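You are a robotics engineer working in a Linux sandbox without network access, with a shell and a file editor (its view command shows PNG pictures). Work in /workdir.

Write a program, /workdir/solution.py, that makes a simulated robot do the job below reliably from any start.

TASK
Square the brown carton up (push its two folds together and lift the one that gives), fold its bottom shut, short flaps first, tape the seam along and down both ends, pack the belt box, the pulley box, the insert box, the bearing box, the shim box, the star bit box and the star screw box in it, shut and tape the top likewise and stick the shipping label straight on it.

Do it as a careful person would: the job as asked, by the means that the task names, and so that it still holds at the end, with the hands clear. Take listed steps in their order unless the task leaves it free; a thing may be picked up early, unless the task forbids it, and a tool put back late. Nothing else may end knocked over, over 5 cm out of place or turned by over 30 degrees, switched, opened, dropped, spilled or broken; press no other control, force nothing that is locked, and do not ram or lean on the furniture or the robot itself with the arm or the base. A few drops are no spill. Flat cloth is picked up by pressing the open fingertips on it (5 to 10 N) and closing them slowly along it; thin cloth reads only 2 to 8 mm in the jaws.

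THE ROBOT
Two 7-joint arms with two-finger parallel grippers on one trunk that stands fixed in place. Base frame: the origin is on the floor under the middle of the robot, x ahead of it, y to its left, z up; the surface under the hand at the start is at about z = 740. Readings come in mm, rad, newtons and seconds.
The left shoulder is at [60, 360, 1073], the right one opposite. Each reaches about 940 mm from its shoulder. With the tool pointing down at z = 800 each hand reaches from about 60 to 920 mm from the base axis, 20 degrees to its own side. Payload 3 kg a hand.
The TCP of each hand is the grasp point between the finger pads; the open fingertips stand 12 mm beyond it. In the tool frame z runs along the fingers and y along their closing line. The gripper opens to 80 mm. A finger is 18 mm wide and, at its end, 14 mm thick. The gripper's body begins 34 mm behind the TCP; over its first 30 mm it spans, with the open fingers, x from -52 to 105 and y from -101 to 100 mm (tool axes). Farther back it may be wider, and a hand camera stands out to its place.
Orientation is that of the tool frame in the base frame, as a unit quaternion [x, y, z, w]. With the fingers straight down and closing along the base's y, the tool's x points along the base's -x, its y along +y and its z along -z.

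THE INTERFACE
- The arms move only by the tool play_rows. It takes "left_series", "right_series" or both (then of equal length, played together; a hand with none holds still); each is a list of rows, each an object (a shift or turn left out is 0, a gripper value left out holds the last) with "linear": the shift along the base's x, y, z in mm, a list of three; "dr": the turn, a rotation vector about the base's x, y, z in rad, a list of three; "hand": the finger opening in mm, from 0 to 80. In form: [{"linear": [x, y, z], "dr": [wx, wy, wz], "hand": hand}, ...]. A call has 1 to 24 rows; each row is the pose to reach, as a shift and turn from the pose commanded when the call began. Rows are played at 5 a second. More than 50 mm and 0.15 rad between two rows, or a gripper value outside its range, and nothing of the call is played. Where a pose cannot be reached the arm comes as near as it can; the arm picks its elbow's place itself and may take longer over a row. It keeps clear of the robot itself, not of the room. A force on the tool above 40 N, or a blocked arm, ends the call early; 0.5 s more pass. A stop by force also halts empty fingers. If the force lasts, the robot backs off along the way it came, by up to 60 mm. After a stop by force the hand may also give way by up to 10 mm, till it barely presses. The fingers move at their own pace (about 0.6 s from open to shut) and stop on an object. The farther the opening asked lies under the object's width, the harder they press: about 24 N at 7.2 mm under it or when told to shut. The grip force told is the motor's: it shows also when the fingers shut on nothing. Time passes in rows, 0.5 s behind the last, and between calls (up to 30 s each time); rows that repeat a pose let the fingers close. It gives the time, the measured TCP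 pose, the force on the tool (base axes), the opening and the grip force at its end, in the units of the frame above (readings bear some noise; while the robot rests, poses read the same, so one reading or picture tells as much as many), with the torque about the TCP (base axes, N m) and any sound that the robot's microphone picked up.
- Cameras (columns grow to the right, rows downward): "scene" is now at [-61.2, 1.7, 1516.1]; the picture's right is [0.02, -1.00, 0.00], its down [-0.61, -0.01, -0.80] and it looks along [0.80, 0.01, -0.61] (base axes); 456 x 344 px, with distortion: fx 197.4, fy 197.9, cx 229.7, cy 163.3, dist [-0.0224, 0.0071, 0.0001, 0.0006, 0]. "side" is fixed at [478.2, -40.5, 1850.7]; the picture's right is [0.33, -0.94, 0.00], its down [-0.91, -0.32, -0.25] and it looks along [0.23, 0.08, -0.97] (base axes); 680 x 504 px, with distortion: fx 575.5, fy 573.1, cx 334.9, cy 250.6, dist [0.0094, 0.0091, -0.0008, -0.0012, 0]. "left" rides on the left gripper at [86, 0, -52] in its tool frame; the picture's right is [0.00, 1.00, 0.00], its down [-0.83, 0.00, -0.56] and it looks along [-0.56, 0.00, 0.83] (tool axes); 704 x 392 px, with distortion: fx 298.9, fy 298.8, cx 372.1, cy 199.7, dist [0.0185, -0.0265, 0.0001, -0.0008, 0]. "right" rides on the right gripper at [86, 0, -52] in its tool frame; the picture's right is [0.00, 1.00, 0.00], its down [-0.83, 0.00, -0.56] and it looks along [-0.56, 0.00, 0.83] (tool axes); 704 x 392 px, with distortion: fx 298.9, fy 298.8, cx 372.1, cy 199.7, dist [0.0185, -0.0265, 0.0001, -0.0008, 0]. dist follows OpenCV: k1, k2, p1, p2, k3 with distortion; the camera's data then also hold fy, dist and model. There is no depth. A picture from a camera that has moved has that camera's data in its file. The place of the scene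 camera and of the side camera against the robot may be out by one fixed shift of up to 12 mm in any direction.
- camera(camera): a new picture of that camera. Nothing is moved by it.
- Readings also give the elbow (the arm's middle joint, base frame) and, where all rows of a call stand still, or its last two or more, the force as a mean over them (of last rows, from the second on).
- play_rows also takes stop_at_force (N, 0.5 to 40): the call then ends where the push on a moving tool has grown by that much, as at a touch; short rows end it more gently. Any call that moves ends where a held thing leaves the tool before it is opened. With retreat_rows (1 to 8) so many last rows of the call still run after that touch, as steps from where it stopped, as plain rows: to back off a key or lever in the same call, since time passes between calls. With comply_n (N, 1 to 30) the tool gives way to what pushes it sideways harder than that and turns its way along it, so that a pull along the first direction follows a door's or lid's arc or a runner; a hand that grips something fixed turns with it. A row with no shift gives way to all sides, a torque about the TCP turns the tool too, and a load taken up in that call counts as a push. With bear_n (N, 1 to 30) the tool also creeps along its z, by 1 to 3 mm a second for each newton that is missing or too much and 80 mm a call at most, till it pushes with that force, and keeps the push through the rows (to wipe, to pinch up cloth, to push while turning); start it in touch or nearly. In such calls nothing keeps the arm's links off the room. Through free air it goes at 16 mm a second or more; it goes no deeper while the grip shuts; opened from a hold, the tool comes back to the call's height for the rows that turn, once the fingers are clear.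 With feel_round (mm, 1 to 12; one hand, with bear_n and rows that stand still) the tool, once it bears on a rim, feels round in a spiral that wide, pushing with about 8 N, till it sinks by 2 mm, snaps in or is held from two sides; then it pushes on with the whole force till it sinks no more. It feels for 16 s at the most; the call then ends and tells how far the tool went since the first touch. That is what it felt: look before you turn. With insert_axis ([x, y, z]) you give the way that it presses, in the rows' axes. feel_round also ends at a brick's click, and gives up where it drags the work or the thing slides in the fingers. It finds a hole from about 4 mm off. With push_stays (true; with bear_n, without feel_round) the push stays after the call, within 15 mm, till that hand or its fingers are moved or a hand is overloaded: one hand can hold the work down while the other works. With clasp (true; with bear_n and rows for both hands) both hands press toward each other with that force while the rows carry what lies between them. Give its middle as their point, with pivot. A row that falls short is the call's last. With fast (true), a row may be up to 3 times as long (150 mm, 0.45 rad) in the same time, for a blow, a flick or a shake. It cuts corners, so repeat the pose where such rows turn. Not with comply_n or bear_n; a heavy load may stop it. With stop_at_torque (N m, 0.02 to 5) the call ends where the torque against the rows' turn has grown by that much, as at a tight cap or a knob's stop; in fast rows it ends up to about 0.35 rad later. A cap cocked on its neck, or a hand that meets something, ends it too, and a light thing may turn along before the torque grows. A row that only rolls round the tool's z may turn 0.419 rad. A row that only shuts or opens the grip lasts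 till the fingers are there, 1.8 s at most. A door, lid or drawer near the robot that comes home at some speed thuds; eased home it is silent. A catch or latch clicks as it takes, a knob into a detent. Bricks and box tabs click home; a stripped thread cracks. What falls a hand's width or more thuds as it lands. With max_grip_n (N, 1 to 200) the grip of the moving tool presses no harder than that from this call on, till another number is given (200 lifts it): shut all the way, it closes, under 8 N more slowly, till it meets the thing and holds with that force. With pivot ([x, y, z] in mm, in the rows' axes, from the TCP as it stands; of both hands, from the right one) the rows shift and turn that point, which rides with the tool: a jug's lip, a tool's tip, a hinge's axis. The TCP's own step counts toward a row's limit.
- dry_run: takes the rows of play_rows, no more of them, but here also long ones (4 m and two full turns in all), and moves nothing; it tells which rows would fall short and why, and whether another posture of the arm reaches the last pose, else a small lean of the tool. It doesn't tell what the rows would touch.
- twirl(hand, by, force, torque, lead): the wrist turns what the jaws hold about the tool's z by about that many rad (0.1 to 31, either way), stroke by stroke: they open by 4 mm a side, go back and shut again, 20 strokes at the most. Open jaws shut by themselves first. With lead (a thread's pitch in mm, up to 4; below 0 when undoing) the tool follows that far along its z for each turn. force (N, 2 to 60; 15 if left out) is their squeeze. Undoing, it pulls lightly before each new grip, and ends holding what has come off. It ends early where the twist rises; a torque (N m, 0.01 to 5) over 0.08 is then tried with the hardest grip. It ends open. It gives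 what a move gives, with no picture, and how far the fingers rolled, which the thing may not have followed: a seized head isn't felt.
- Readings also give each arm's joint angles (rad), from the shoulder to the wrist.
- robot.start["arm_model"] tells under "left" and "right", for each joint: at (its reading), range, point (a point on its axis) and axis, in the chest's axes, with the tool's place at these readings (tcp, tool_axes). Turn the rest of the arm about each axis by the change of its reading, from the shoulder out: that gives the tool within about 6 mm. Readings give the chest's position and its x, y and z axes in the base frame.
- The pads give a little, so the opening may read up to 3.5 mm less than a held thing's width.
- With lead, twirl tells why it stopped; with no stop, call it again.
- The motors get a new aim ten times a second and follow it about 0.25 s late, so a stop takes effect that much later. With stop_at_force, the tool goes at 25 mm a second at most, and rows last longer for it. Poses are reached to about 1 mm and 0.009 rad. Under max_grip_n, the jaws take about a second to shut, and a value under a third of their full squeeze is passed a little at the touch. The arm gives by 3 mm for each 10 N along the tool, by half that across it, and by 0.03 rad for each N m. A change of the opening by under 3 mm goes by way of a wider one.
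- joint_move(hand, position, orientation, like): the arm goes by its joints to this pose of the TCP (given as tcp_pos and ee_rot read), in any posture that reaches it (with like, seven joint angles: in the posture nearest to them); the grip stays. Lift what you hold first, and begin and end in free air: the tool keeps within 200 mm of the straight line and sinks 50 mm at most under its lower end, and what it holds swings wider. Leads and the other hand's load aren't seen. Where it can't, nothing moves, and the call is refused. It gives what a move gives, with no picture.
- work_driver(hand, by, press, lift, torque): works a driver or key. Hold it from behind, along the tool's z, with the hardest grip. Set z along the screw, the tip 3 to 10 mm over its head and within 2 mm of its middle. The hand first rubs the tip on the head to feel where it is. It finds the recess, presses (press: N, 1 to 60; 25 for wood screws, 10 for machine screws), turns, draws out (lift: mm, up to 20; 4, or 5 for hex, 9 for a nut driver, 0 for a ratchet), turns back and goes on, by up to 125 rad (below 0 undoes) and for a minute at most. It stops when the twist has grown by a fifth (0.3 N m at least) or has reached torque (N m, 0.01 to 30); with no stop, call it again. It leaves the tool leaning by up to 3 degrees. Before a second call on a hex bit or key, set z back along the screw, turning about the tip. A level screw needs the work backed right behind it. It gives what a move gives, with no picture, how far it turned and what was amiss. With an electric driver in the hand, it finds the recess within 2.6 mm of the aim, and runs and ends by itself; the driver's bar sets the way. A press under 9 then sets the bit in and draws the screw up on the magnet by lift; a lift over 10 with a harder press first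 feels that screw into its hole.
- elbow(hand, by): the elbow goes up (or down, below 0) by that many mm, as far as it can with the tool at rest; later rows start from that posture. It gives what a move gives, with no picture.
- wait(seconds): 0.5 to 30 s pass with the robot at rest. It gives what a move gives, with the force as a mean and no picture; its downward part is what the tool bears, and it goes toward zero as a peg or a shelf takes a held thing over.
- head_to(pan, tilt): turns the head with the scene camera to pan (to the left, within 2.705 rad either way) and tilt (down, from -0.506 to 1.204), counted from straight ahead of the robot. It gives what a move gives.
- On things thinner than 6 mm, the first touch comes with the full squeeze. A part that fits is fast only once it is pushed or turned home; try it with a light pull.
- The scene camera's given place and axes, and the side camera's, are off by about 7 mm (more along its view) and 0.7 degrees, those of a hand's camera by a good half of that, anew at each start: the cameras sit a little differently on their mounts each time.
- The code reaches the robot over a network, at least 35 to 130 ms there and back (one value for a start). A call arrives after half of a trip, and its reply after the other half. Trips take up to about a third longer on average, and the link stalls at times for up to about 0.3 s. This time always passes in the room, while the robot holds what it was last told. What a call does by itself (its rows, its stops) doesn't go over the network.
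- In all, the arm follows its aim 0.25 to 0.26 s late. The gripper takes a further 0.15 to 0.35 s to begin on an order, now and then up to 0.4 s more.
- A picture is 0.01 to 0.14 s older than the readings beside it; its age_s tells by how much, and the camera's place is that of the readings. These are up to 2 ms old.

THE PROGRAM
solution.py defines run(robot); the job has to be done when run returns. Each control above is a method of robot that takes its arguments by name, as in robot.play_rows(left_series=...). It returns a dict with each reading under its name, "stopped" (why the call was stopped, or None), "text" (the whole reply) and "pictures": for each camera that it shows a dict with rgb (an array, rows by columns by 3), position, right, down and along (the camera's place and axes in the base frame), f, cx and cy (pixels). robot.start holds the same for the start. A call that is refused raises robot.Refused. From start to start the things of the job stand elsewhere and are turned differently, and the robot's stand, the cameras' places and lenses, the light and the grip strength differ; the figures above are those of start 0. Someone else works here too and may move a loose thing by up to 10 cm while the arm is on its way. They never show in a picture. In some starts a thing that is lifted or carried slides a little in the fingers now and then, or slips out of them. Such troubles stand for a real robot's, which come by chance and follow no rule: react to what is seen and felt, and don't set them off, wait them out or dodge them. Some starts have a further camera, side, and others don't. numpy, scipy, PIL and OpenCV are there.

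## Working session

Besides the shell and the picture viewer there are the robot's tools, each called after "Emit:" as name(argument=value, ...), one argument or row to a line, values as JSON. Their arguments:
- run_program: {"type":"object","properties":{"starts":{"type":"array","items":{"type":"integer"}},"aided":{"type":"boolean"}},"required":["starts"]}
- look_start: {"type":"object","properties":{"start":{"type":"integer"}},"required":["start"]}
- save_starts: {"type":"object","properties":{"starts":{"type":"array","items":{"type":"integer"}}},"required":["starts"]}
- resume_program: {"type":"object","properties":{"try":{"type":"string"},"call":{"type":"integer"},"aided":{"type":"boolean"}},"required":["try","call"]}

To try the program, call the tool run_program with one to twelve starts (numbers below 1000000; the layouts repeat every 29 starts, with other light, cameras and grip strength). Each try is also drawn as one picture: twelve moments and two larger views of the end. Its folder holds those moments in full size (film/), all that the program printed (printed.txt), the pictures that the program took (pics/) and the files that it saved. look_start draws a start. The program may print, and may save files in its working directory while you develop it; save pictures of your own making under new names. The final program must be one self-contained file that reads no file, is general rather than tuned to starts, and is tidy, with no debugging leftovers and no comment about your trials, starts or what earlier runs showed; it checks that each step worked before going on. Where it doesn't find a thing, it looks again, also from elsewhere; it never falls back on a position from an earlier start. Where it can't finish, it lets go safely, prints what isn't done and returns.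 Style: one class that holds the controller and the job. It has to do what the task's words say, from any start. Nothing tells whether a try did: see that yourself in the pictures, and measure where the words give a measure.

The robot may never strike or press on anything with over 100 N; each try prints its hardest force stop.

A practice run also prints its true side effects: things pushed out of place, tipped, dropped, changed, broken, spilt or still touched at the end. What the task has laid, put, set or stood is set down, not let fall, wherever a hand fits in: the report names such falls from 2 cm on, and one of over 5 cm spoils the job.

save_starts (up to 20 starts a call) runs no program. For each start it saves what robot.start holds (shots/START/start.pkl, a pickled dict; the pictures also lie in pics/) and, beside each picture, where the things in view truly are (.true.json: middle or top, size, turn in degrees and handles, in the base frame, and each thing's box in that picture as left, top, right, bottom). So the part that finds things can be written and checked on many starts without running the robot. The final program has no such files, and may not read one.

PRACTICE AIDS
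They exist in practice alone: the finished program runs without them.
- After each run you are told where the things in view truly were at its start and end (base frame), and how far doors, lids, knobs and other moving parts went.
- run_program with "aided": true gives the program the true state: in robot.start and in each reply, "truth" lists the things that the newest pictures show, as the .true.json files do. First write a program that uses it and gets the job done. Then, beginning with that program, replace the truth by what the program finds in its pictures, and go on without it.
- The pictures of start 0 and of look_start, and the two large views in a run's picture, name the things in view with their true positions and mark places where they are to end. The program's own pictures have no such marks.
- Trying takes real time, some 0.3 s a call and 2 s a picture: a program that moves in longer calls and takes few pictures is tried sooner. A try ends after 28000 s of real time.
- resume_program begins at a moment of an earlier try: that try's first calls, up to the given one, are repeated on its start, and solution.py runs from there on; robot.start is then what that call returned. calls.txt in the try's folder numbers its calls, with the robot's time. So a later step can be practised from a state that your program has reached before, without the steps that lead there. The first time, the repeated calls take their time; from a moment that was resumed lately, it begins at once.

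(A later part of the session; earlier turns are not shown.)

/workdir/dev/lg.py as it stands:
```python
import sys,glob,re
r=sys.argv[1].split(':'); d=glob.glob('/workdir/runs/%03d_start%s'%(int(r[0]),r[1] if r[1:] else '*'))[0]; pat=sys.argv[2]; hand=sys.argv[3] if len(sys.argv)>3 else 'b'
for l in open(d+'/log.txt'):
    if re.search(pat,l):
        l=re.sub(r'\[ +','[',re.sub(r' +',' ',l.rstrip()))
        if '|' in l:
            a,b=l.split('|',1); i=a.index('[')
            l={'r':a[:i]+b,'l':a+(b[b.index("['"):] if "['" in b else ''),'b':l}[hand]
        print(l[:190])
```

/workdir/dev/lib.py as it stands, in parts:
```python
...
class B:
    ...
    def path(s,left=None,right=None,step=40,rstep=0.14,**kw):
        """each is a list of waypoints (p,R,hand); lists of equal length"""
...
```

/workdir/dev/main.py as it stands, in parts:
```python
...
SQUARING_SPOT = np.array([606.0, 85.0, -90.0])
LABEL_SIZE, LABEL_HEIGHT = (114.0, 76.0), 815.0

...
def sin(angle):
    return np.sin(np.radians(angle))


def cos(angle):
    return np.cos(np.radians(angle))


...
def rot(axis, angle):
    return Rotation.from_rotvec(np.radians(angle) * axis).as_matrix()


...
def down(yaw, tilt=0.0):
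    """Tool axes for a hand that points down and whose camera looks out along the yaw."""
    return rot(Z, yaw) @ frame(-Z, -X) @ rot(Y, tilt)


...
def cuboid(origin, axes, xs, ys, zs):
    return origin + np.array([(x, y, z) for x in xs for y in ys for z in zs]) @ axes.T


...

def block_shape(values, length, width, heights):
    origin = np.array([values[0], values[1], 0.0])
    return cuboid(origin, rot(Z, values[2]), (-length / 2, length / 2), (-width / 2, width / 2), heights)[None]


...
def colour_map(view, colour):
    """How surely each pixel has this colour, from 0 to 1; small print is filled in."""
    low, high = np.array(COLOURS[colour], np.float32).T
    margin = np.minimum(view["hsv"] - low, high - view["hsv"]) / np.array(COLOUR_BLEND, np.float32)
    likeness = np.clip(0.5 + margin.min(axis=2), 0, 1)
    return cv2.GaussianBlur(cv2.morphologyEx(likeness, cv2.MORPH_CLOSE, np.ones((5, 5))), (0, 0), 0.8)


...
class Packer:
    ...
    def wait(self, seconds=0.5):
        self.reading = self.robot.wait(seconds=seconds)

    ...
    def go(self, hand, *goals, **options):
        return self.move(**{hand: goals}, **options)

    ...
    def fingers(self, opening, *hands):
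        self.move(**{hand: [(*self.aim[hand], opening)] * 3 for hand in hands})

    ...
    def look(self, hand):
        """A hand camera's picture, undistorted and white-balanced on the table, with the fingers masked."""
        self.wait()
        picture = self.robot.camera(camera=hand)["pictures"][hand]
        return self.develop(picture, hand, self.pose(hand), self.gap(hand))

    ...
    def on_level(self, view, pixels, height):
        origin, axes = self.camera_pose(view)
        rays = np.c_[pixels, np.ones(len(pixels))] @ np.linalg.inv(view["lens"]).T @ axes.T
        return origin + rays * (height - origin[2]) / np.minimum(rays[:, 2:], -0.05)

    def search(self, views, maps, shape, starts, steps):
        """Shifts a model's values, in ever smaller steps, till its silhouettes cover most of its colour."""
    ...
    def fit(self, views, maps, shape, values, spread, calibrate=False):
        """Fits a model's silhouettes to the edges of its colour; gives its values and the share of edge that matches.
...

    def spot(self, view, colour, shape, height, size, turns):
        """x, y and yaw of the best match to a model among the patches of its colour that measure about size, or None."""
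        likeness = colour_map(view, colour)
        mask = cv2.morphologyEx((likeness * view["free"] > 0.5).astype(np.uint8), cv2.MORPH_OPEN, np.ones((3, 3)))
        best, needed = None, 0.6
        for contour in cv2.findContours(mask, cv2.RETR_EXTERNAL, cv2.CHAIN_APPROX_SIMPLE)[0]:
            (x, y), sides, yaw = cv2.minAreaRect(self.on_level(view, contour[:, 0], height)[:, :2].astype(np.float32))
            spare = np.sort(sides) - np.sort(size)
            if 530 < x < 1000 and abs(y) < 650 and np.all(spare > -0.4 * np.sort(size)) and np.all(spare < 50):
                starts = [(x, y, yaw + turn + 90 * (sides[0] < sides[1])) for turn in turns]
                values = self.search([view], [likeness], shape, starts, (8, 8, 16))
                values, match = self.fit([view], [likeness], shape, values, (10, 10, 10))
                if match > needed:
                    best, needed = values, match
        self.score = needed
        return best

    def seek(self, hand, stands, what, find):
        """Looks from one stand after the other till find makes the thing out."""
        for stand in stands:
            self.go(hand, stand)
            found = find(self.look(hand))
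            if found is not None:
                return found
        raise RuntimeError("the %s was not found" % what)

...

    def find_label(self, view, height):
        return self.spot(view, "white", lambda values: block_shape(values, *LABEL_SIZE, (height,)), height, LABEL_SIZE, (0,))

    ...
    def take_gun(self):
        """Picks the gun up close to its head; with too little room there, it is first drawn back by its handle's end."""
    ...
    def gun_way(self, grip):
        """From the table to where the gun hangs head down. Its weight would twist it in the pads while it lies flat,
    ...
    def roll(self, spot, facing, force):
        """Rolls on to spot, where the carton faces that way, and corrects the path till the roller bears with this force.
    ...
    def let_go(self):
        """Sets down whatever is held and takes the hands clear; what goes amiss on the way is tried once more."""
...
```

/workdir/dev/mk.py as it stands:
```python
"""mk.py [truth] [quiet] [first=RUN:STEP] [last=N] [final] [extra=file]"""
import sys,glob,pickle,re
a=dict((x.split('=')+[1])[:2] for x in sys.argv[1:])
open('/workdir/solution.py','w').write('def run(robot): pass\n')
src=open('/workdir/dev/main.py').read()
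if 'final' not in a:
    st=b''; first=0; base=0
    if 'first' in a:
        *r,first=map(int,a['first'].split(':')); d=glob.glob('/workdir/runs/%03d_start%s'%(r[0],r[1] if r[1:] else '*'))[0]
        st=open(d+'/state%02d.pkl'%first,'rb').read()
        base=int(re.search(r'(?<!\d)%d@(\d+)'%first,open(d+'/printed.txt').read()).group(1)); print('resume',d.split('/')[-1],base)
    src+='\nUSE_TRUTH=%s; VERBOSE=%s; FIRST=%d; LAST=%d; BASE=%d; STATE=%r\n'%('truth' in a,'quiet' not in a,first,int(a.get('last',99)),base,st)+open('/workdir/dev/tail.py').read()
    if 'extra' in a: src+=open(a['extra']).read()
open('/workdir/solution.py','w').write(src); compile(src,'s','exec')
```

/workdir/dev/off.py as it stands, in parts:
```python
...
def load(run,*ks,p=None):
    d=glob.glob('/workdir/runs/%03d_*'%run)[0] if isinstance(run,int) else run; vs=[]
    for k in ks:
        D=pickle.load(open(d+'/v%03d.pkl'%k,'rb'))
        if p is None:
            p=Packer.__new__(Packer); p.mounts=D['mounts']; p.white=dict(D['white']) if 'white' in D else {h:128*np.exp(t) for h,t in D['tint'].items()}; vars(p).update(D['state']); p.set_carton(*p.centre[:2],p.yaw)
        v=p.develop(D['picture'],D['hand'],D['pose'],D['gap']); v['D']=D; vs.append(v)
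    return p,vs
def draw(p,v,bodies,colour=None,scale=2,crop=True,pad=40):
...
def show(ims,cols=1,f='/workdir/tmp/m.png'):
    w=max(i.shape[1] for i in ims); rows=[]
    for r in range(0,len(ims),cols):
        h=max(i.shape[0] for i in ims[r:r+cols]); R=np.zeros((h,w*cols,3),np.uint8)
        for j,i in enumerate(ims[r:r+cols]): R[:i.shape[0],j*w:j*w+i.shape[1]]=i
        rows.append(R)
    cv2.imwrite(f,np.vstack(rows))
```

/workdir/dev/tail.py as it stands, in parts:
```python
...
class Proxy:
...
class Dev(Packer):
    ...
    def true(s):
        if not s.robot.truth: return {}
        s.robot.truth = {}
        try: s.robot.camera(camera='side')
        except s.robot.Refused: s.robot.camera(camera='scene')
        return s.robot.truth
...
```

Emit:
run_program(
  starts=[58,60],
  aided=true,
)

```text
start 58: the program ran to its end; ended at 158 s after 123 calls; force stops 0; side effects: none; picture: runs/090_start58/film.png
truly, at the start (base frame, mm): brown carton middle [679.0, 139.0, 742.0], turned -76.0 degrees; belt box middle [710.0, 320.0, 754.0], turned -92.0 degrees; brown carton inside top [635.0, 128.0, 823.0], turned -76.0 degrees; pulley box middle [809.0, 323.0, 755.0], turned -88.0 degrees; insert box middle [632.0, 320.0, 751.0], turned -75.0 degrees; bearing box middle [608.0, 424.0, 754.0], turned -93.0 degrees; shim box middle [876.0, 266.0, 750.0], turned -94.0 degrees; star bit box middle [792.0, 470.0, 750.0], turned -62.0 degrees; star screw box middle [713.0, 413.0, 751.0], turned -67.0 degrees; shipping label middle [810.0, -419.0, 815.0], turned -85.0 degrees; brown carton back bottom flap middle [629.0, -38.0, 751.0], turned to 0.0 degrees (shut 90.0, open 0.0); brown carton back wall middle [718.0, -16.0, 751.0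], turned to 178.0 degrees (shut 90.0, open 0.0); brown carton front bottom flap middle [590.0, 117.0, 742.0], turned to 0.0 degrees (shut 90.0, open 0.0); brown carton left bottom flap middle [586.0, 147.0, 748.0], turned to 0.0 degrees (shut 90.0, open 0.0); brown carton back top flap middle [806.0, 7.0, 751.0], turned to 0.0 degrees (shut 90.0, open 0.0); brown carton left wall middle [671.0, 169.0, 748.0], turned to 2.0 degrees (shut 90.0, open 0.0)
truly, at the end (base frame, mm): brown carton middle [589.0, 88.0, 742.0], turned -91.0 degrees; belt box middle [710.0, 320.0, 754.0], turned -92.0 degrees; brown carton inside top [545.0, 89.0, 823.0], turned -91.0 degrees; pulley box middle [809.0, 323.0, 755.0], turned -88.0 degrees; insert box middle [632.0, 320.0, 751.0], turned -75.0 degrees; bearing box middle [608.0, 424.0, 754.0], turned -93.0 degrees; shim box middle [876.0, 266.0, 750.0], turned -94.0 degrees; star bit box middle [792.0, 470.0, 750.0], turned -62.0 degrees; star screw box middle [713.0, 413.0, 751.0], turned -67.0 degrees; shipping label middle [609.0, -55.0, 753.0], turned -100.0 degrees; brown carton left top flap middle [677.0, 116.0, 748.0], turned to -0.0 degrees (shut 90.0, open 0.0); brown carton front top flap middle [681.0, 86.0, 742.0], turned to 0.3 degrees (shut 90.0, open 0.0); brown carton right top flap middle [672.0, -104.0, 745.0], turned to 0.3 degrees (shut 90.0, open 0.0); brown carton left wall middle [590.0, 118.0, 748.0], turned to 2.0 degrees (shut 90.0, open 0.0); brown carton right wall middle [585.0, -102.0, 745.0], turned to 2.0 degrees (shut 90.0, open 0.0); brown carton back top flap middle [677.0, -74.0, 751.0], turned to 0.1 degrees (shut 90.0, open 0.0)
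truly, parts that move: brown carton back bottom flap turns from 90 (shut) to 0 (open) degrees: 0 at the start, 0 to 17 on the way, 4.1 at the end; brown carton back wall turns from 90 (shut) to 0 (open) degrees: 178 at the start, 178 to 178 on the way, 178 at the end; brown carton front bottom flap turns from 90 (shut) to 0 (open) degrees: 0 at the start, -12.9 to 0.1 on the way, -1.5 at the end; brown carton left bottom flap turns from 90 (shut) to 0 (open) degrees: 0 at the start, 0 to 0 on the way, 0 at the end; brown carton back top flap turns from 90 (shut) to 0 (open) degrees: 0 at the start, 0 to 5.6 on the way, 0.1 at the end; brown carton left wall turns from 90 (shut) to 0 (open) degrees: 2 at the start, 2 to 2 on the way, 2 at the end; brown carton left top flap turns from 90 (shut) to 0 (open) degrees: 0 at the start, 0 to 0 on the way, -0 at the end; brown carton front top flap turns from 90 (shut) to 0 (open) degrees: 0 at the start, -1.4 to 0.3 on the way, 0.3 at the end
p ([212.0, -361.0, 64.0], 0, -85.0) F [-2.6  0. ] g54.1 [-0.94, 1.09, 0.85, 1.67, -2.27, 0.21, -0.16]
p ([214.0, -360.0, 71.0], 0, -85.0) F [0.2 0.1] g27.3 [-0.95, 1.08, 0.86, 1.69, -2.28, 0.21, -0.15]
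p ([216.0, -360.0, 76.0], 0, -85.0) F [-0.3 -0. ] g6.3 [-0.96, 1.07, 0.86, 1.7, -2.29, 0.21, -0.14]
p ([155.0, -377.0, 132.0], 52, -85.0) F [-0.2  0.3] g0.2 [-1.1, 0.78, 0.93, 1.94, -2.18, 0.14, -0.1]
p ([-44.0, -36.0, 36.0], 19, -99.0) F [-3.7 21.6] g0.2 [-0.24, 0.94, 0.93, 2.21, -2.33, 1.32, 0.84]
(np.float64(-49.11214619700555), np.float64(-36.7437925781246), np.float64(-0.12762425016217094))

start 60: the program ran to its end; ended at 151 s after 116 calls; force stops 0; side effects: pk label is still touched; picture: runs/090_start60/film.png
truly, at the start (base frame, mm): brown carton middle [670.0, 127.0, 742.0], turned -70.0 degrees; belt box middle [698.0, 315.0, 754.0], turned -72.0 degrees; brown carton inside top [628.0, 112.0, 823.0], turned -70.0 degrees; pulley box middle [810.0, 304.0, 755.0], turned -91.0 degrees; insert box middle [621.0, 295.0, 751.0], turned -93.0 degrees; bearing box middle [638.0, 415.0, 754.0], turned -118.0 degrees; shim box middle [900.0, 284.0, 750.0], turned -105.0 degrees; star bit box middle [835.0, 425.0, 750.0], turned -76.0 degrees; star screw box middle [724.0, 465.0, 751.0], turned -68.0 degrees; shipping label middle [885.0, -400.0, 815.0], turned -92.0 degrees; brown carton back bottom flap middle [639.0, -55.0, 751.0], turned to 0.0 degrees (shut 90.0, open 0.0); brown carton front bottom flap middle [584.0, 96.0, 742.0], turned to 0.0 degrees (shut 90.0, open 0.0); brown carton left bottom flap middle [577.0, 125.0, 748.0], turned to 0.0 degrees (shut 90.0, open 0.0); brown carton back wall middle [725.0, -23.0, 751.0], turned to 178.0 degrees (shut 90.0, open 0.0); brown carton left wall middle [660.0, 155.0, 748.0], turned to 2.0 degrees (shut 90.0, open 0.0); red tape gun middle [744.0, -241.0, 769.0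], turned 2.0 degrees
truly, at the end (base frame, mm): brown carton middle [597.0, 86.0, 742.0], turned -95.0 degrees; belt box middle [698.0, 315.0, 754.0], turned -72.0 degrees; brown carton inside top [552.0, 89.0, 824.0], turned -95.0 degrees; pulley box middle [810.0, 304.0, 755.0], turned -91.0 degrees; insert box middle [621.0, 295.0, 751.0], turned -93.0 degrees; bearing box middle [638.0, 415.0, 754.0], turned -118.0 degrees; shim box middle [900.0, 284.0, 750.0], turned -105.0 degrees; star bit box middle [835.0, 425.0, 750.0], turned -76.0 degrees; star screw box middle [724.0, 465.0, 751.0], turned -68.0 degrees; shipping label middle [596.0, -182.0, 927.0], turned -104.0 degrees; brown carton left top flap middle [686.0, 108.0, 749.0], turned to 0.0 degrees (shut 90.0, open 0.0); brown carton front top flap middle [688.0, 78.0, 742.0], turned to 0.1 degrees (shut 90.0, open 0.0); brown carton right top flap middle [668.0, -111.0, 744.0], turned to 0.0 degrees (shut 90.0, open 0.0); brown carton left wall middle [599.0, 116.0, 749.0], turned to 2.0 degrees (shut 90.0, open 0.0); brown carton back top flap middle [674.0, -81.0, 751.0], turned to 0.3 degrees (shut 90.0, open 0.0); brown carton right wall middle [581.0, -104.0, 744.0], turned to 2.0 degrees (shut 90.0, open 0.0)
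truly, parts that move: brown carton back bottom flap turns from 90 (shut) to 0 (open) degrees: 0 at the start, 0 to 16.7 on the way, 3.5 at the end; brown carton front bottom flap turns from 90 (shut) to 0 (open) degrees: 0 at the start, -12.6 to 0.1 on the way, -1.4 at the end; brown carton left bottom flap turns from 90 (shut) to 0 (open) degrees: 0 at the start, 0 to 0 on the way, 0 at the end; brown carton back wall turns from 90 (shut) to 0 (open) degrees: 178 at the start, 178 to 178 on the way, 178 at the end; brown carton left wall turns from 90 (shut) to 0 (open) degrees: 2 at the start, 2 to 2 on the way, 2 at the end; brown carton left top flap turns from 90 (shut) to 0 (open) degrees: 0 at the start, 0 to 0 on the way, 0 at the end; brown carton front top flap turns from 90 (shut) to 0 (open) degrees: 0 at the start, -1.9 to 0.1 on the way, 0.1 at the end; brown carton right bottom flap turns from 90 (shut) to 0 (open) degrees: -0 at the start, -0 to -0 on the way, -0 at the end
p ([282.0, -329.0, 63.0], 0, -92.0) F [-0.3 -0.1] g54.0 [-0.76, 1.21, 0.85, 1.44, -2.06, 0.34, -0.29]
p ([282.0, -329.0, 70.0], 7, -92.0) F [-0.1  0. ] g27.2 [-0.77, 1.2, 0.85, 1.45, -2.07, 0.34, -0.27]
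p ([284.0, -329.0, 76.0], 14, -92.0) F [-0.1 -0.1] g5.9 [-0.78, 1.18, 0.86, 1.48, -2.08, 0.35, -0.26]
p ([218.0, -338.0, 133.0], 53, -92.0) F [ 0.  -0.2] g0.3 [-0.94, 0.91, 0.94, 1.76, -1.99, 0.35, -0.21]
p ([-48.0, -36.0, 37.0], 21, -100.0) F [-3.7 20.9] g0.3 [-0.24, 0.94, 0.93, 2.21, -2.34, 1.31, 0.83]
  #84 lay_label:1099 ["right hand out of reach, approached as far as the arm can: row 1 (row 1: the arm can't take that pose from this posture; short by 0.0 mm and 0.07 rad)"]
RuntimeError('the label does not lie straight on the carton')
```

```bash
cd /workdir; python3 dev/lg.py 90:60 'lay_label|press_label|take_label|park' b | cut -c1-150 | head -30; python3 -c "
from PIL import Image
im=Image.open('runs/090_start60/m.png'); im.resize((im.width*2//3,im.height*2//3)).save('tmp/m.png')"
```

```text
43 take_label:1071 t55 [640.1 170.2 1039.8] F[0.5 0.3 -0.9] g80.0 | [769.5 -394.9 1002.4] F[-0.2 0.9 0.4] g61.9 Tz-0.01
44 take_label:1072 t57 [640.2 170.1 1039.7] F[0.5 -0.1 0.7] g80.0 | [778.3 -397.4 892.2] F[0.4 1.1 -0.3] g61.9 Tz-0.02
47 take_label:1075 t63 [640.1 170.1 1039.7] F[0.1 0. 0. ] g80.0 | [848.1 -399. 832.4] F[-0.6 -0.2 -0.4] g54.0 Tz0.03
50 take_label:1075 t66 [640.1 170.1 1039.8] F[1. -0.2 0. ] g80.0 | [847.2 -399.2 833.4] F[-0.1 0.4 0.4] g40.1 Tz-0.01
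51 take_label:1075 t67 [640.1 170.1 1039.8] F[0. 0. 0.4] g80.0 | [845.2 -399.3 834.4] F[0.4 -0.4 -0.1] g27.2 Tz0.01
54 take_label:1075 t69 [640.2 170.1 1039.7] F[0.1 0.7 0.1] g80.0 | [843.1 -399.5 836.4] F[0.4 0.1 0.5] g14.3 Tz0.03
55 take_label:1075 t70 [640.2 170.2 1039.7] F[0.6 0.5 0. ] g80.0 | [840.6 -399.5 838.2] F[-0.3 -0.9 -1.1] g5.9 Tz-0.00
58 take_label:1076 t73 [640.4 170.1 1039.6] F[-0.3 -0.1 -0.1] g80.0 | [840.1 -399.5 837.1] F[0.2 -0. 0.3] g0.3 Tz-0.01
59 take_label:1078 t76 [640.2 170.1 1039.7] F[-0.3 0.1 -0.3] g80.0 | [790.6 -398. 922.8] F[0. 0.2 0.6] g0.3 Tz0.00
62 take_label:1079 t79 [640.3 169.6 1039.7] F[0.4 -0.7 -0.6] g80.0 | [659.6 -251.3 1000.7] F[0.6 -1.2 0. ] g0.3 Tz0.01
63 lay_label:1095 t82 [640.4 169.8 1040. ] F[0.1 0.2 0.4] g80.0 | [591.4 -54.6 822.5] F[0.2 -0.9 -0.5] g0.3 Tz0.02
64 lay_label:1096 t85 [639.7 170. 1040.1] F[0.7 0.1 0.4] g80.0 | [568.3 -48.4 790. ] F[-3.6 -0.8 19.7] g0.3 Tz0.13
67 lay_label:1097 t89 [719.2 24.9 883.4] F[-1.1 -0.6 -0.9] g0.0 | [568.1 -48.5 789.6] F[-3.8 -0.3 19.2] g0.3 Tz0.08
68 press_label:1084 t90 [666.3 -63.5 784.4] F[6.2 -0.5 8.3] g0.0 | [567.5 -46.8 789.7] F[-4.6 1.8 19.3] g0.3 Tz0.29
69 press_label:1085 t91 [666.1 -64.1 785.3] F[-1.5 0.3 3.6] g0.0 | [566.7 -46.9 792.4] F[-2.1 -3.6 11.2] g0.3 Tz-0.01 ["stopped in row 2 (left hand): 
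84 lay_label:1099 t107 [666.2 -64. 766.2] F[-1. -0. 3.1] g0.0 | [568.9 -47.2 798. ] F[0.9 -1.4 7.1] g16.2 Tz-0.04 ["right hand out of reach, approache
85 lay_label:1100 t110 [666.8 -63.4 766.8] F[0.1 1. 1.6] g0.0 | [523.4 -39.2 799.1] F[-0.6 0.2 0.9] g16.2 Tz0.02
86 lay_label:1101 t114 [666.7 -63.5 766.8] F[1.3 1.1 2.1] g0.0 | [597.3 -326.9 1055.3] F[-0.7 -0.3 0.2] g16.2 Tz-0.02
87 lay_label:1102 t115 [666.4 -64.1 806.6] F[-1.1 0.2 -0.1] g0.0 | [597.2 -326.8 1054.8] F[0.1 0. -0.7] g16.2 Tz-0.02
88 park:293 t120 [666.3 -64.4 806.6] F[-0.7 0.2 0.2] g0.0 | [559.7 -329.7 1100.5] F[0.3 0.8 0.1] g16.2 Tz-0.04
89 press_label:1084 t121 [663. -63.4 777.7] F[0.8 -0.2 -0.1] g0.0 | [559.6 -329.7 1100.3] F[-0.7 0.1 0.2] g16.2 Tz0.01
90 press_label:1085 t122 [663.2 -63.4 766.2] F[0.4 0.7 1.3] g0.0 | [559.8 -329.8 1100.2] F[-0.9 0.8 -0.2] g16.2 Tz0.01 ["stopped in row 6 (left hand):
97 press_label:1084 t129 [624.7 -56.8 778.9] F[-0.1 -0.6 0.5] g0.0 | [559.6 -329.5 1100.3] F[-0.6 0.2 0.4] g16.2 Tz-0.01
98 press_label:1085 t131 [625.3 -57.2 766.6] F[0.9 -0.3 1.8] g0.0 | [559.8 -329.8 1100.2] F[-0.6 0.1 0.7] g16.2 Tz-0.02 ["stopped in row 6 (left hand)
105 press_label:1084 t138 [587.4 -50.5 778.1] F[-0.1 0.4 0.2] g0.0 | [559.6 -329.6 1100.3] F[-0.2 0.3 0.5] g16.2 Tz0.01
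106 press_label:1085 t140 [587.4 -50.6 766.7] F[0.4 -0.8 1.8] g0.0 | [559.8 -329.8 1100.2] F[0.3 -0.1 0.2] g16.2 Tz0.02 ["stopped in row 6 (left hand)
```

View /workdir/tmp/m.png

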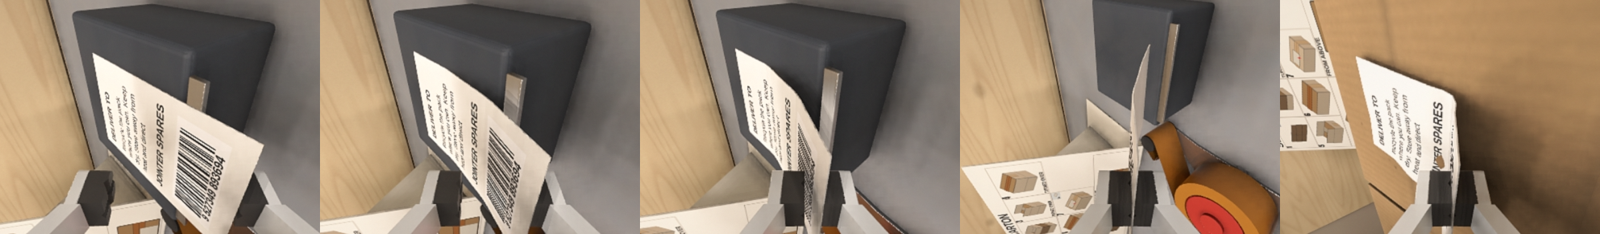

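```bash
cd /workdir; python3 - <<'EOF'
s=open('dev/main.py').read()
def rep(a,b,n=1):
    global s
    assert s.count(a)==n,(s.count(a),a); s=s.replace(a,b)
rep('''def block_shape(''','''def gun_axes(values):
    return rot(Z, values[3]) @ rot(Y, values[4]) @ rot(X, values[5])


def fallen_gun_shape(values):
    """Handle, roll and roller of a gun that lies anyhow: x, y and z of the handle's middle, then yaw, pitch and roll."""
    turns = np.arange(32) * 22.5
    drums = [centre + np.c_[radius * cos(turns), radius * sin(turns), np.repeat((-24, 24), 16)]
             for centre, radius in ((ROLL, 54), (ROLLER, 13))]
    handle = np.tile(cuboid(0, np.eye(3), (-64.5, 64.5), (-11, 11), (-14, 14)), (4, 1))
    return values[:3] + np.array([handle, *drums]) @ gun_axes(values).T


def block_shape(''')
rep('''LABEL_SIZE, LABEL_HEIGHT =''','''ROLL, ROLLER = np.array([125.0, 27.0, 0.0]), np.array([228.0, -37.0, 0.0])
LABEL_SIZE, LABEL_HEIGHT =''')
a=s.index('    def spot(self'); b=s.index('    def seek(')
s=s[:a]+'''    def patches(self, view, likeness, height):
        """x, y, yaw, length and width of each patch of a colour over the table, taken to lie at this height."""
        mask = cv2.morphologyEx((likeness * view["free"] > 0.5).astype(np.uint8), cv2.MORPH_OPEN, np.ones((3, 3)))
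        for contour in cv2.findContours(mask, cv2.RETR_EXTERNAL, cv2.CHAIN_APPROX_SIMPLE)[0]:
            (x, y), sides, yaw = cv2.minAreaRect(self.on_level(view, contour[:, 0], height)[:, :2].astype(np.float32))
            if 450 < x < 1000 and abs(y) < 650:
                yield x, y, yaw + 90 * (sides[0] < sides[1]), max(sides), min(sides)

    def spot(self, view, colour, shape, height, size, turns):
        """x, y and yaw of the best match to a model among the patches of its colour that measure about size, or None."""
        likeness = colour_map(view, colour)
        best, needed = None, 0.6
        for x, y, yaw, *sides in self.patches(view, likeness, height):
            if x > 530 and all(0.6 * due < side < due + 50 for side, due in zip(sides, size)):
                values = self.search([view], [likeness], shape, [(x, y, yaw + turn) for turn in turns], (8, 8, 16))
                values, match = self.fit([view], [likeness], shape, values, (10, 10, 10))
                if match > needed:
                    best, needed = values, match
        self.score = needed
        return best

'''+s[b:]
rep('''    def find_label(self''','''    def find_fallen_gun(self, views):
        """The values of fallen_gun_shape that fit these views, or None."""
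        reds = [colour_map(view, "red") for view in views]
        maps = [np.maximum(red, colour_map(view, "tape")) for view, red in zip(views, reds)]
        handles = [patch for view, red in zip(views, reds) for patch in self.patches(view, red, 780)
                   if patch[1] < 50 and 60 < patch[3] < 190 and 15 < patch[4] < 0.5 * patch[3]]
        if not handles:
            return None
        x, y, yaw, *_ = min(handles, key=lambda patch: abs(patch[3] - 135))
        starts = [(x, y, 780, yaw + turn, 0, roll) for turn in (0, 180) for roll in (0, 90, 180, 270)]
        values = self.search(views, maps, fallen_gun_shape, starts, (16, 16, 16, 8, 8, 24))
        values, match = self.fit(views, maps, fallen_gun_shape, values, (10, 10, 10, 5, 5, 10))
        self.score = match
        return values if match > 0.35 else None

    def find_label(self''')
open('dev/main.py','w').write(s)
EOF
cat > dev/x6.py <<'EOF'

def run(robot):
    s = Dev(Proxy(robot)); s.stage=4; vars(s).update(pickle.loads(STATE))
    s.take_gun(); g=s.held[1][-1]; grip=(g[0]-15*Z,g[1]); s.gun_seat=rot(Y,-10); way=s.gun_way(grip)
    u=U; i=int(u); a,b=([grip]+way)[i],([grip]+way)[i+1]; f=u-i
    end=(a[0]+f*(b[0]-a[0]),Rotation.from_rotvec(f*Rotation.from_matrix(b[1]@a[1].T).as_rotvec()).as_matrix()@a[1])
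    s.go('right',*way[:i-1 if i else None:-1],end,step=25)
    try: s.fingers(40,'right')
    except Exception as e: print(e)
    s.held=None; s.wait(2); s.let_go()
    views=[]
    for place,yaw in (((700,-300,1120),0),((740,-400,1100),80),((720,-200,1100),-60)):
        s.go('right',(np.array(place,float),down(yaw,10),80)); views.append(s.look('right'))
    print('u%.2f'%u,{a:b for a,b in s.true().get('red tape gun',{}).items() if a in('centre','tilt','yaw','size','up')})
    print(s.find_fallen_gun(views),s.score)
U=2.74
EOF
python3 dev/mk.py quiet first=88:30:4 extra=dev/x6.py
```

```text
resume 088_start30 127
```

Emit:
resume_program(
  try="088_start30",
  call=127,
  aided=true,
)

```text
start 30: the program ran to its end; ended at 290 s after 30 calls; force stops 0; side effects: none; picture: runs/091_start30/film.png
truly, at the start (base frame, mm): brown carton middle [668.0, 97.0, 742.0], turned -91.0 degrees; belt box middle [726.0, 313.0, 754.0], turned -77.0 degrees; brown carton inside top [623.0, 98.0, 823.0], turned -91.0 degrees; pulley box middle [816.0, 326.0, 755.0], turned -87.0 degrees; insert box middle [619.0, 280.0, 751.0], turned -105.0 degrees; bearing box middle [601.0, 445.0, 754.0], turned -100.0 degrees; shim box middle [912.0, 330.0, 750.0], turned -75.0 degrees; star bit box middle [831.0, 425.0, 750.0], turned -91.0 degrees; star screw box middle [720.0, 464.0, 751.0], turned -80.0 degrees; shipping label middle [852.0, -417.0, 815.0], turned -106.0 degrees; brown carton back wall middle [666.0, -63.0, 751.0], turned to 178.0 degrees (shut 90.0, open 0.0); brown carton back top flap middle [758.0, -63.0, 751.0], turned to 0.0 degrees (shut 90.0, open 0.0); red tape gun middle [744.0, -241.0, 769.0], turned 2.0 degrees; brown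 carton back bottom flap middle [575.0, -62.0, 751.0], turned to 0.0 degrees (shut 90.0, open 0.0); brown carton left bottom flap middle [581.0, 128.0, 748.0], turned to 0.0 degrees (shut 90.0, open 0.0); brown carton front top flap middle [759.0, 96.0, 742.0], turned to 0.0 degrees (shut 90.0, open 0.0)
truly, at the end (base frame, mm): brown carton middle [622.0, -93.0, 871.0], turned -23.0 degrees; belt box middle [726.0, 313.0, 754.0], turned -77.0 degrees; brown carton inside top [654.0, -17.0, 916.0], turned -23.0 degrees; pulley box middle [816.0, 326.0, 755.0], turned -87.0 degrees; insert box middle [619.0, 280.0, 751.0], turned -105.0 degrees; bearing box middle [601.0, 445.0, 754.0], turned -100.0 degrees; shim box middle [912.0, 330.0, 750.0], turned -75.0 degrees; star bit box middle [831.0, 425.0, 750.0], turned -91.0 degrees; star screw box middle [720.0, 464.0, 751.0], turned -80.0 degrees; shipping label middle [852.0, -417.0, 815.0], turned -106.0 degrees; brown carton front bottom flap middle [634.0, -64.0, 948.0], turned to 50.4 degrees (shut 90.0, open 0.0); brown carton right bottom flap middle [720.0, -45.0, 920.0], turned to 87.6 degrees (shut 90.0, open 0.0); brown carton right wall middle [758.0, -61.0, 871.0], turned to 89.4 degrees (shut 90.0, open 0.0); brown carton back bottom flap middle [675.0, 28.0, 948.0], turned to 50.7 degrees (shut 90.0, open 0.0); brown carton left bottom flap middle [589.0, 10.0, 920.0], turned to 87.6 degrees (shut 90.0, open 0.0); brown carton back wall middle [687.0, 57.0, 871.0], turned to 90.6 degrees (shut 90.0, open 0.0)
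truly, parts that move: brown carton back wall turns from 90 (shut) to 0 (open) degrees: 178 at the start, 45 to 178 on the way, 90.6 at the end; brown carton back top flap turns from 90 (shut) to 0 (open) degrees: 0 at the start, -1.5 to 4.5 on the way, 1.5 at the end; brown carton back bottom flap turns from 90 (shut) to 0 (open) degrees: 0 at the start, -43.2 to 88.5 on the way, 50.7 at the end; brown carton left bottom flap turns from 90 (shut) to 0 (open) degrees: 0 at the start, -6.6 to 95 on the way, 87.6 at the end; brown carton front top flap turns from 90 (shut) to 0 (open) degrees: 0 at the start, 0 to 4.9 on the way, 1.2 at the end; brown carton left wall turns from 90 (shut) to 0 (open) degrees: 2 at the start, 2 to 135 on the way, 89.4 at the end; brown carton front bottom flap turns from 90 (shut) to 0 (open) degrees: 0 at the start, -42.5 to 88.1 on the way, 50.4 at the end; brown carton left top flap turns from 90 (shut) to 0 (open) degrees: 0 at the start, -0.4 to 0 on the way, -0.4 at the end
  #144 run:1314 ['heard: thud']
u2.74 {}
None 0.3162393162393162
```

```bash
cd /workdir; cat > dev/tg.py <<'EOF'
import sys; sys.path.insert(0,'/workdir/dev')
from off import *
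d=glob.glob('/workdir/runs/%03d_*'%int(sys.argv[1]))[0]; ims=[]
for k in map(int,sys.argv[2:]):
    p,vs=load(d,k-2,k-1,k); fit=p.fit; out=[]
    def f(*a,**o): r=fit(*a,**o); out.append(r); return r
    p.fit=f; p.score=0; print(k,p.find_fallen_gun(vs),out,[{a:b for a,b in v['D']['truth'].get('red tape gun',{}).items() if a in('centre','tilt','yaw')} for v in vs][0])
    ims+=[draw(p,v,fallen_gun_shape(out[0][0]) if out else None,scale=1,crop=False)[:,60:660] for v in vs]
show(ims,3)
EOF
ls runs/091_start30/v*; python3 dev/tg.py 91 6
```

```text
runs/091_start30/v023.pkl
runs/091_start30/v024.pkl
runs/091_start30/v025.pkl
runs/091_start30/v026.pkl
runs/091_start30/v027.pkl
runs/091_start30/v028.pklTraceback (most recent call last):
  File "/workdir/dev/tg.py", line 5, in <module>
    p,vs=load(d,k-2,k-1,k); fit=p.fit; out=[]
         ~~~~^^^^^^^^^^^^^
  File "/workdir/dev/off.py", line 9, in load
    D=pickle.load(open(d+'/v%03d.pkl'%k,'rb'))
                  ~~~~^^^^^^^^^^^^^^^^^^^^^^^
FileNotFoundError: [Errno 2] No such file or directory: '/workdir/runs/091_start30/v004.pkl'
```

View /workdir/tmp/m.png

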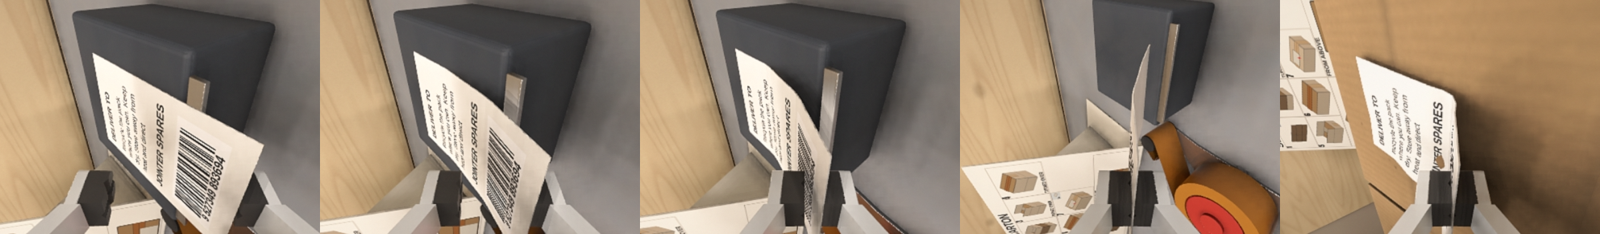

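```bash
cd /workdir; python3 dev/tg.py 91 28
```

```text
28 None [(array([1053.3, -289.5,  775.3,  174.8,   -9.5,   93.3]), np.float64(0.3162393162393162))] {}
```

View /workdir/tmp/m.png

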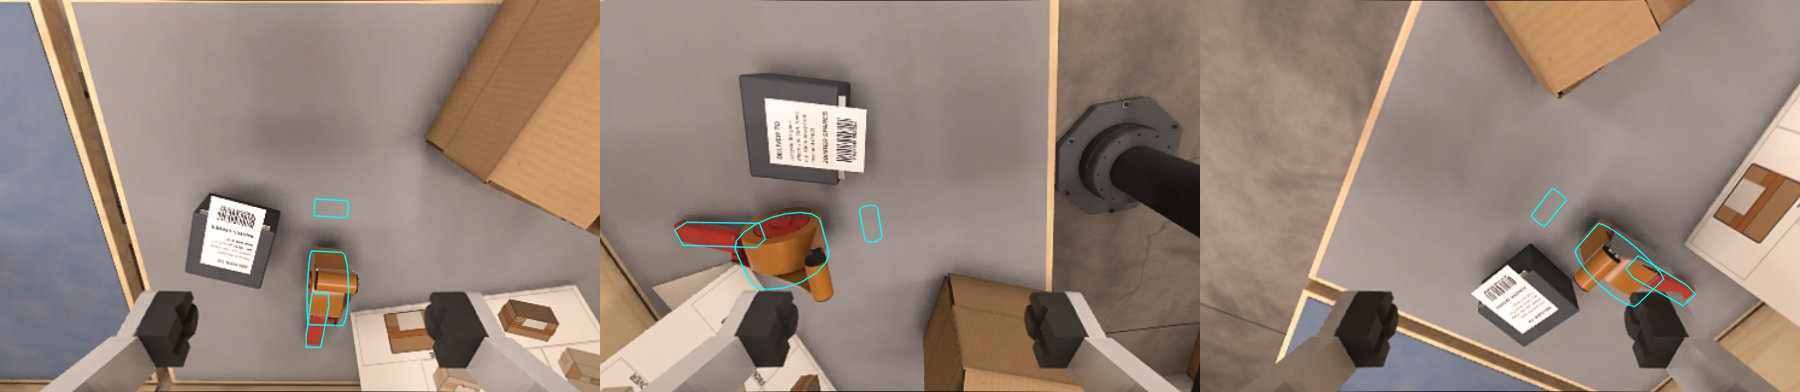

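```bash
cd /workdir; python3 - <<'EOF'
s=open('dev/main.py').read()
def rep(a,b,n=1):
    global s
    assert s.count(a)==n,(s.count(a),a); s=s.replace(a,b)
rep('''        starts = [(x, y, 780, yaw + turn, 0, roll) for turn in (0, 180) for roll in (0, 90, 180, 270)]
''','''        starts = [(x, y, 775, yaw + turn, pitch, roll) for turn in (0, 180) for pitch, roll in ((0, 0), (0, 90), (0, 180), (-22, 270))]
''')
rep("            if 450 < x < 1000 and abs(y) < 650:","            if 450 < x < 1120 and abs(y) < 650:")
rep("            if x > 530 and all(","            if 530 < x < 1000 and all(")
open('dev/main.py','w').write(s)
EOF
time python3 dev/tg.py 91 28;  python3 - <<'EOF'
import sys; sys.path.insert(0,'/workdir/dev')
from off import *
ims=[cv2.imread('/workdir/tmp/m.png')]; row=[]
for d in ('089_start7','089_start35','089_start60'):
    p,vs=load('/workdir/runs/'+d,1); fit=p.fit; out=[]
    def f(*a,**o): r=fit(*a,**o); out.append(r); return r
    p.fit=f; p.find_fallen_gun(vs); print(out)
    row.append(draw(p,vs[0],fallen_gun_shape(out[0][0]) if out else None,scale=2,crop=False)[100:700,450:1050])
show(ims+[np.hstack(row)],1)
EOF
```

```text
28 [1071.1 -287.3  771.1  176.4  -25.8  263.3] [(array([1071.1, -287.3,  771.1,  176.4,  -25.8,  263.3]), np.float64(0.4375))] {}
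[(array([ 902.7, -252. ,  759. ,  152.7,    1.6,   -2.4]), np.float64(0.7692307692307693))]
[(array([ 873.2, -237.3,  810.6,   40.9,   -9.6,  155. ]), np.float64(0.7872340425531915))]
[(array([ 553.4, -151.2,  782.7,  363.5,   26.5,  -54.2]), np.float64(0.5222929936305732))]
real	0m1.336s
user	0m1.351s
sys	0m0.109s
```

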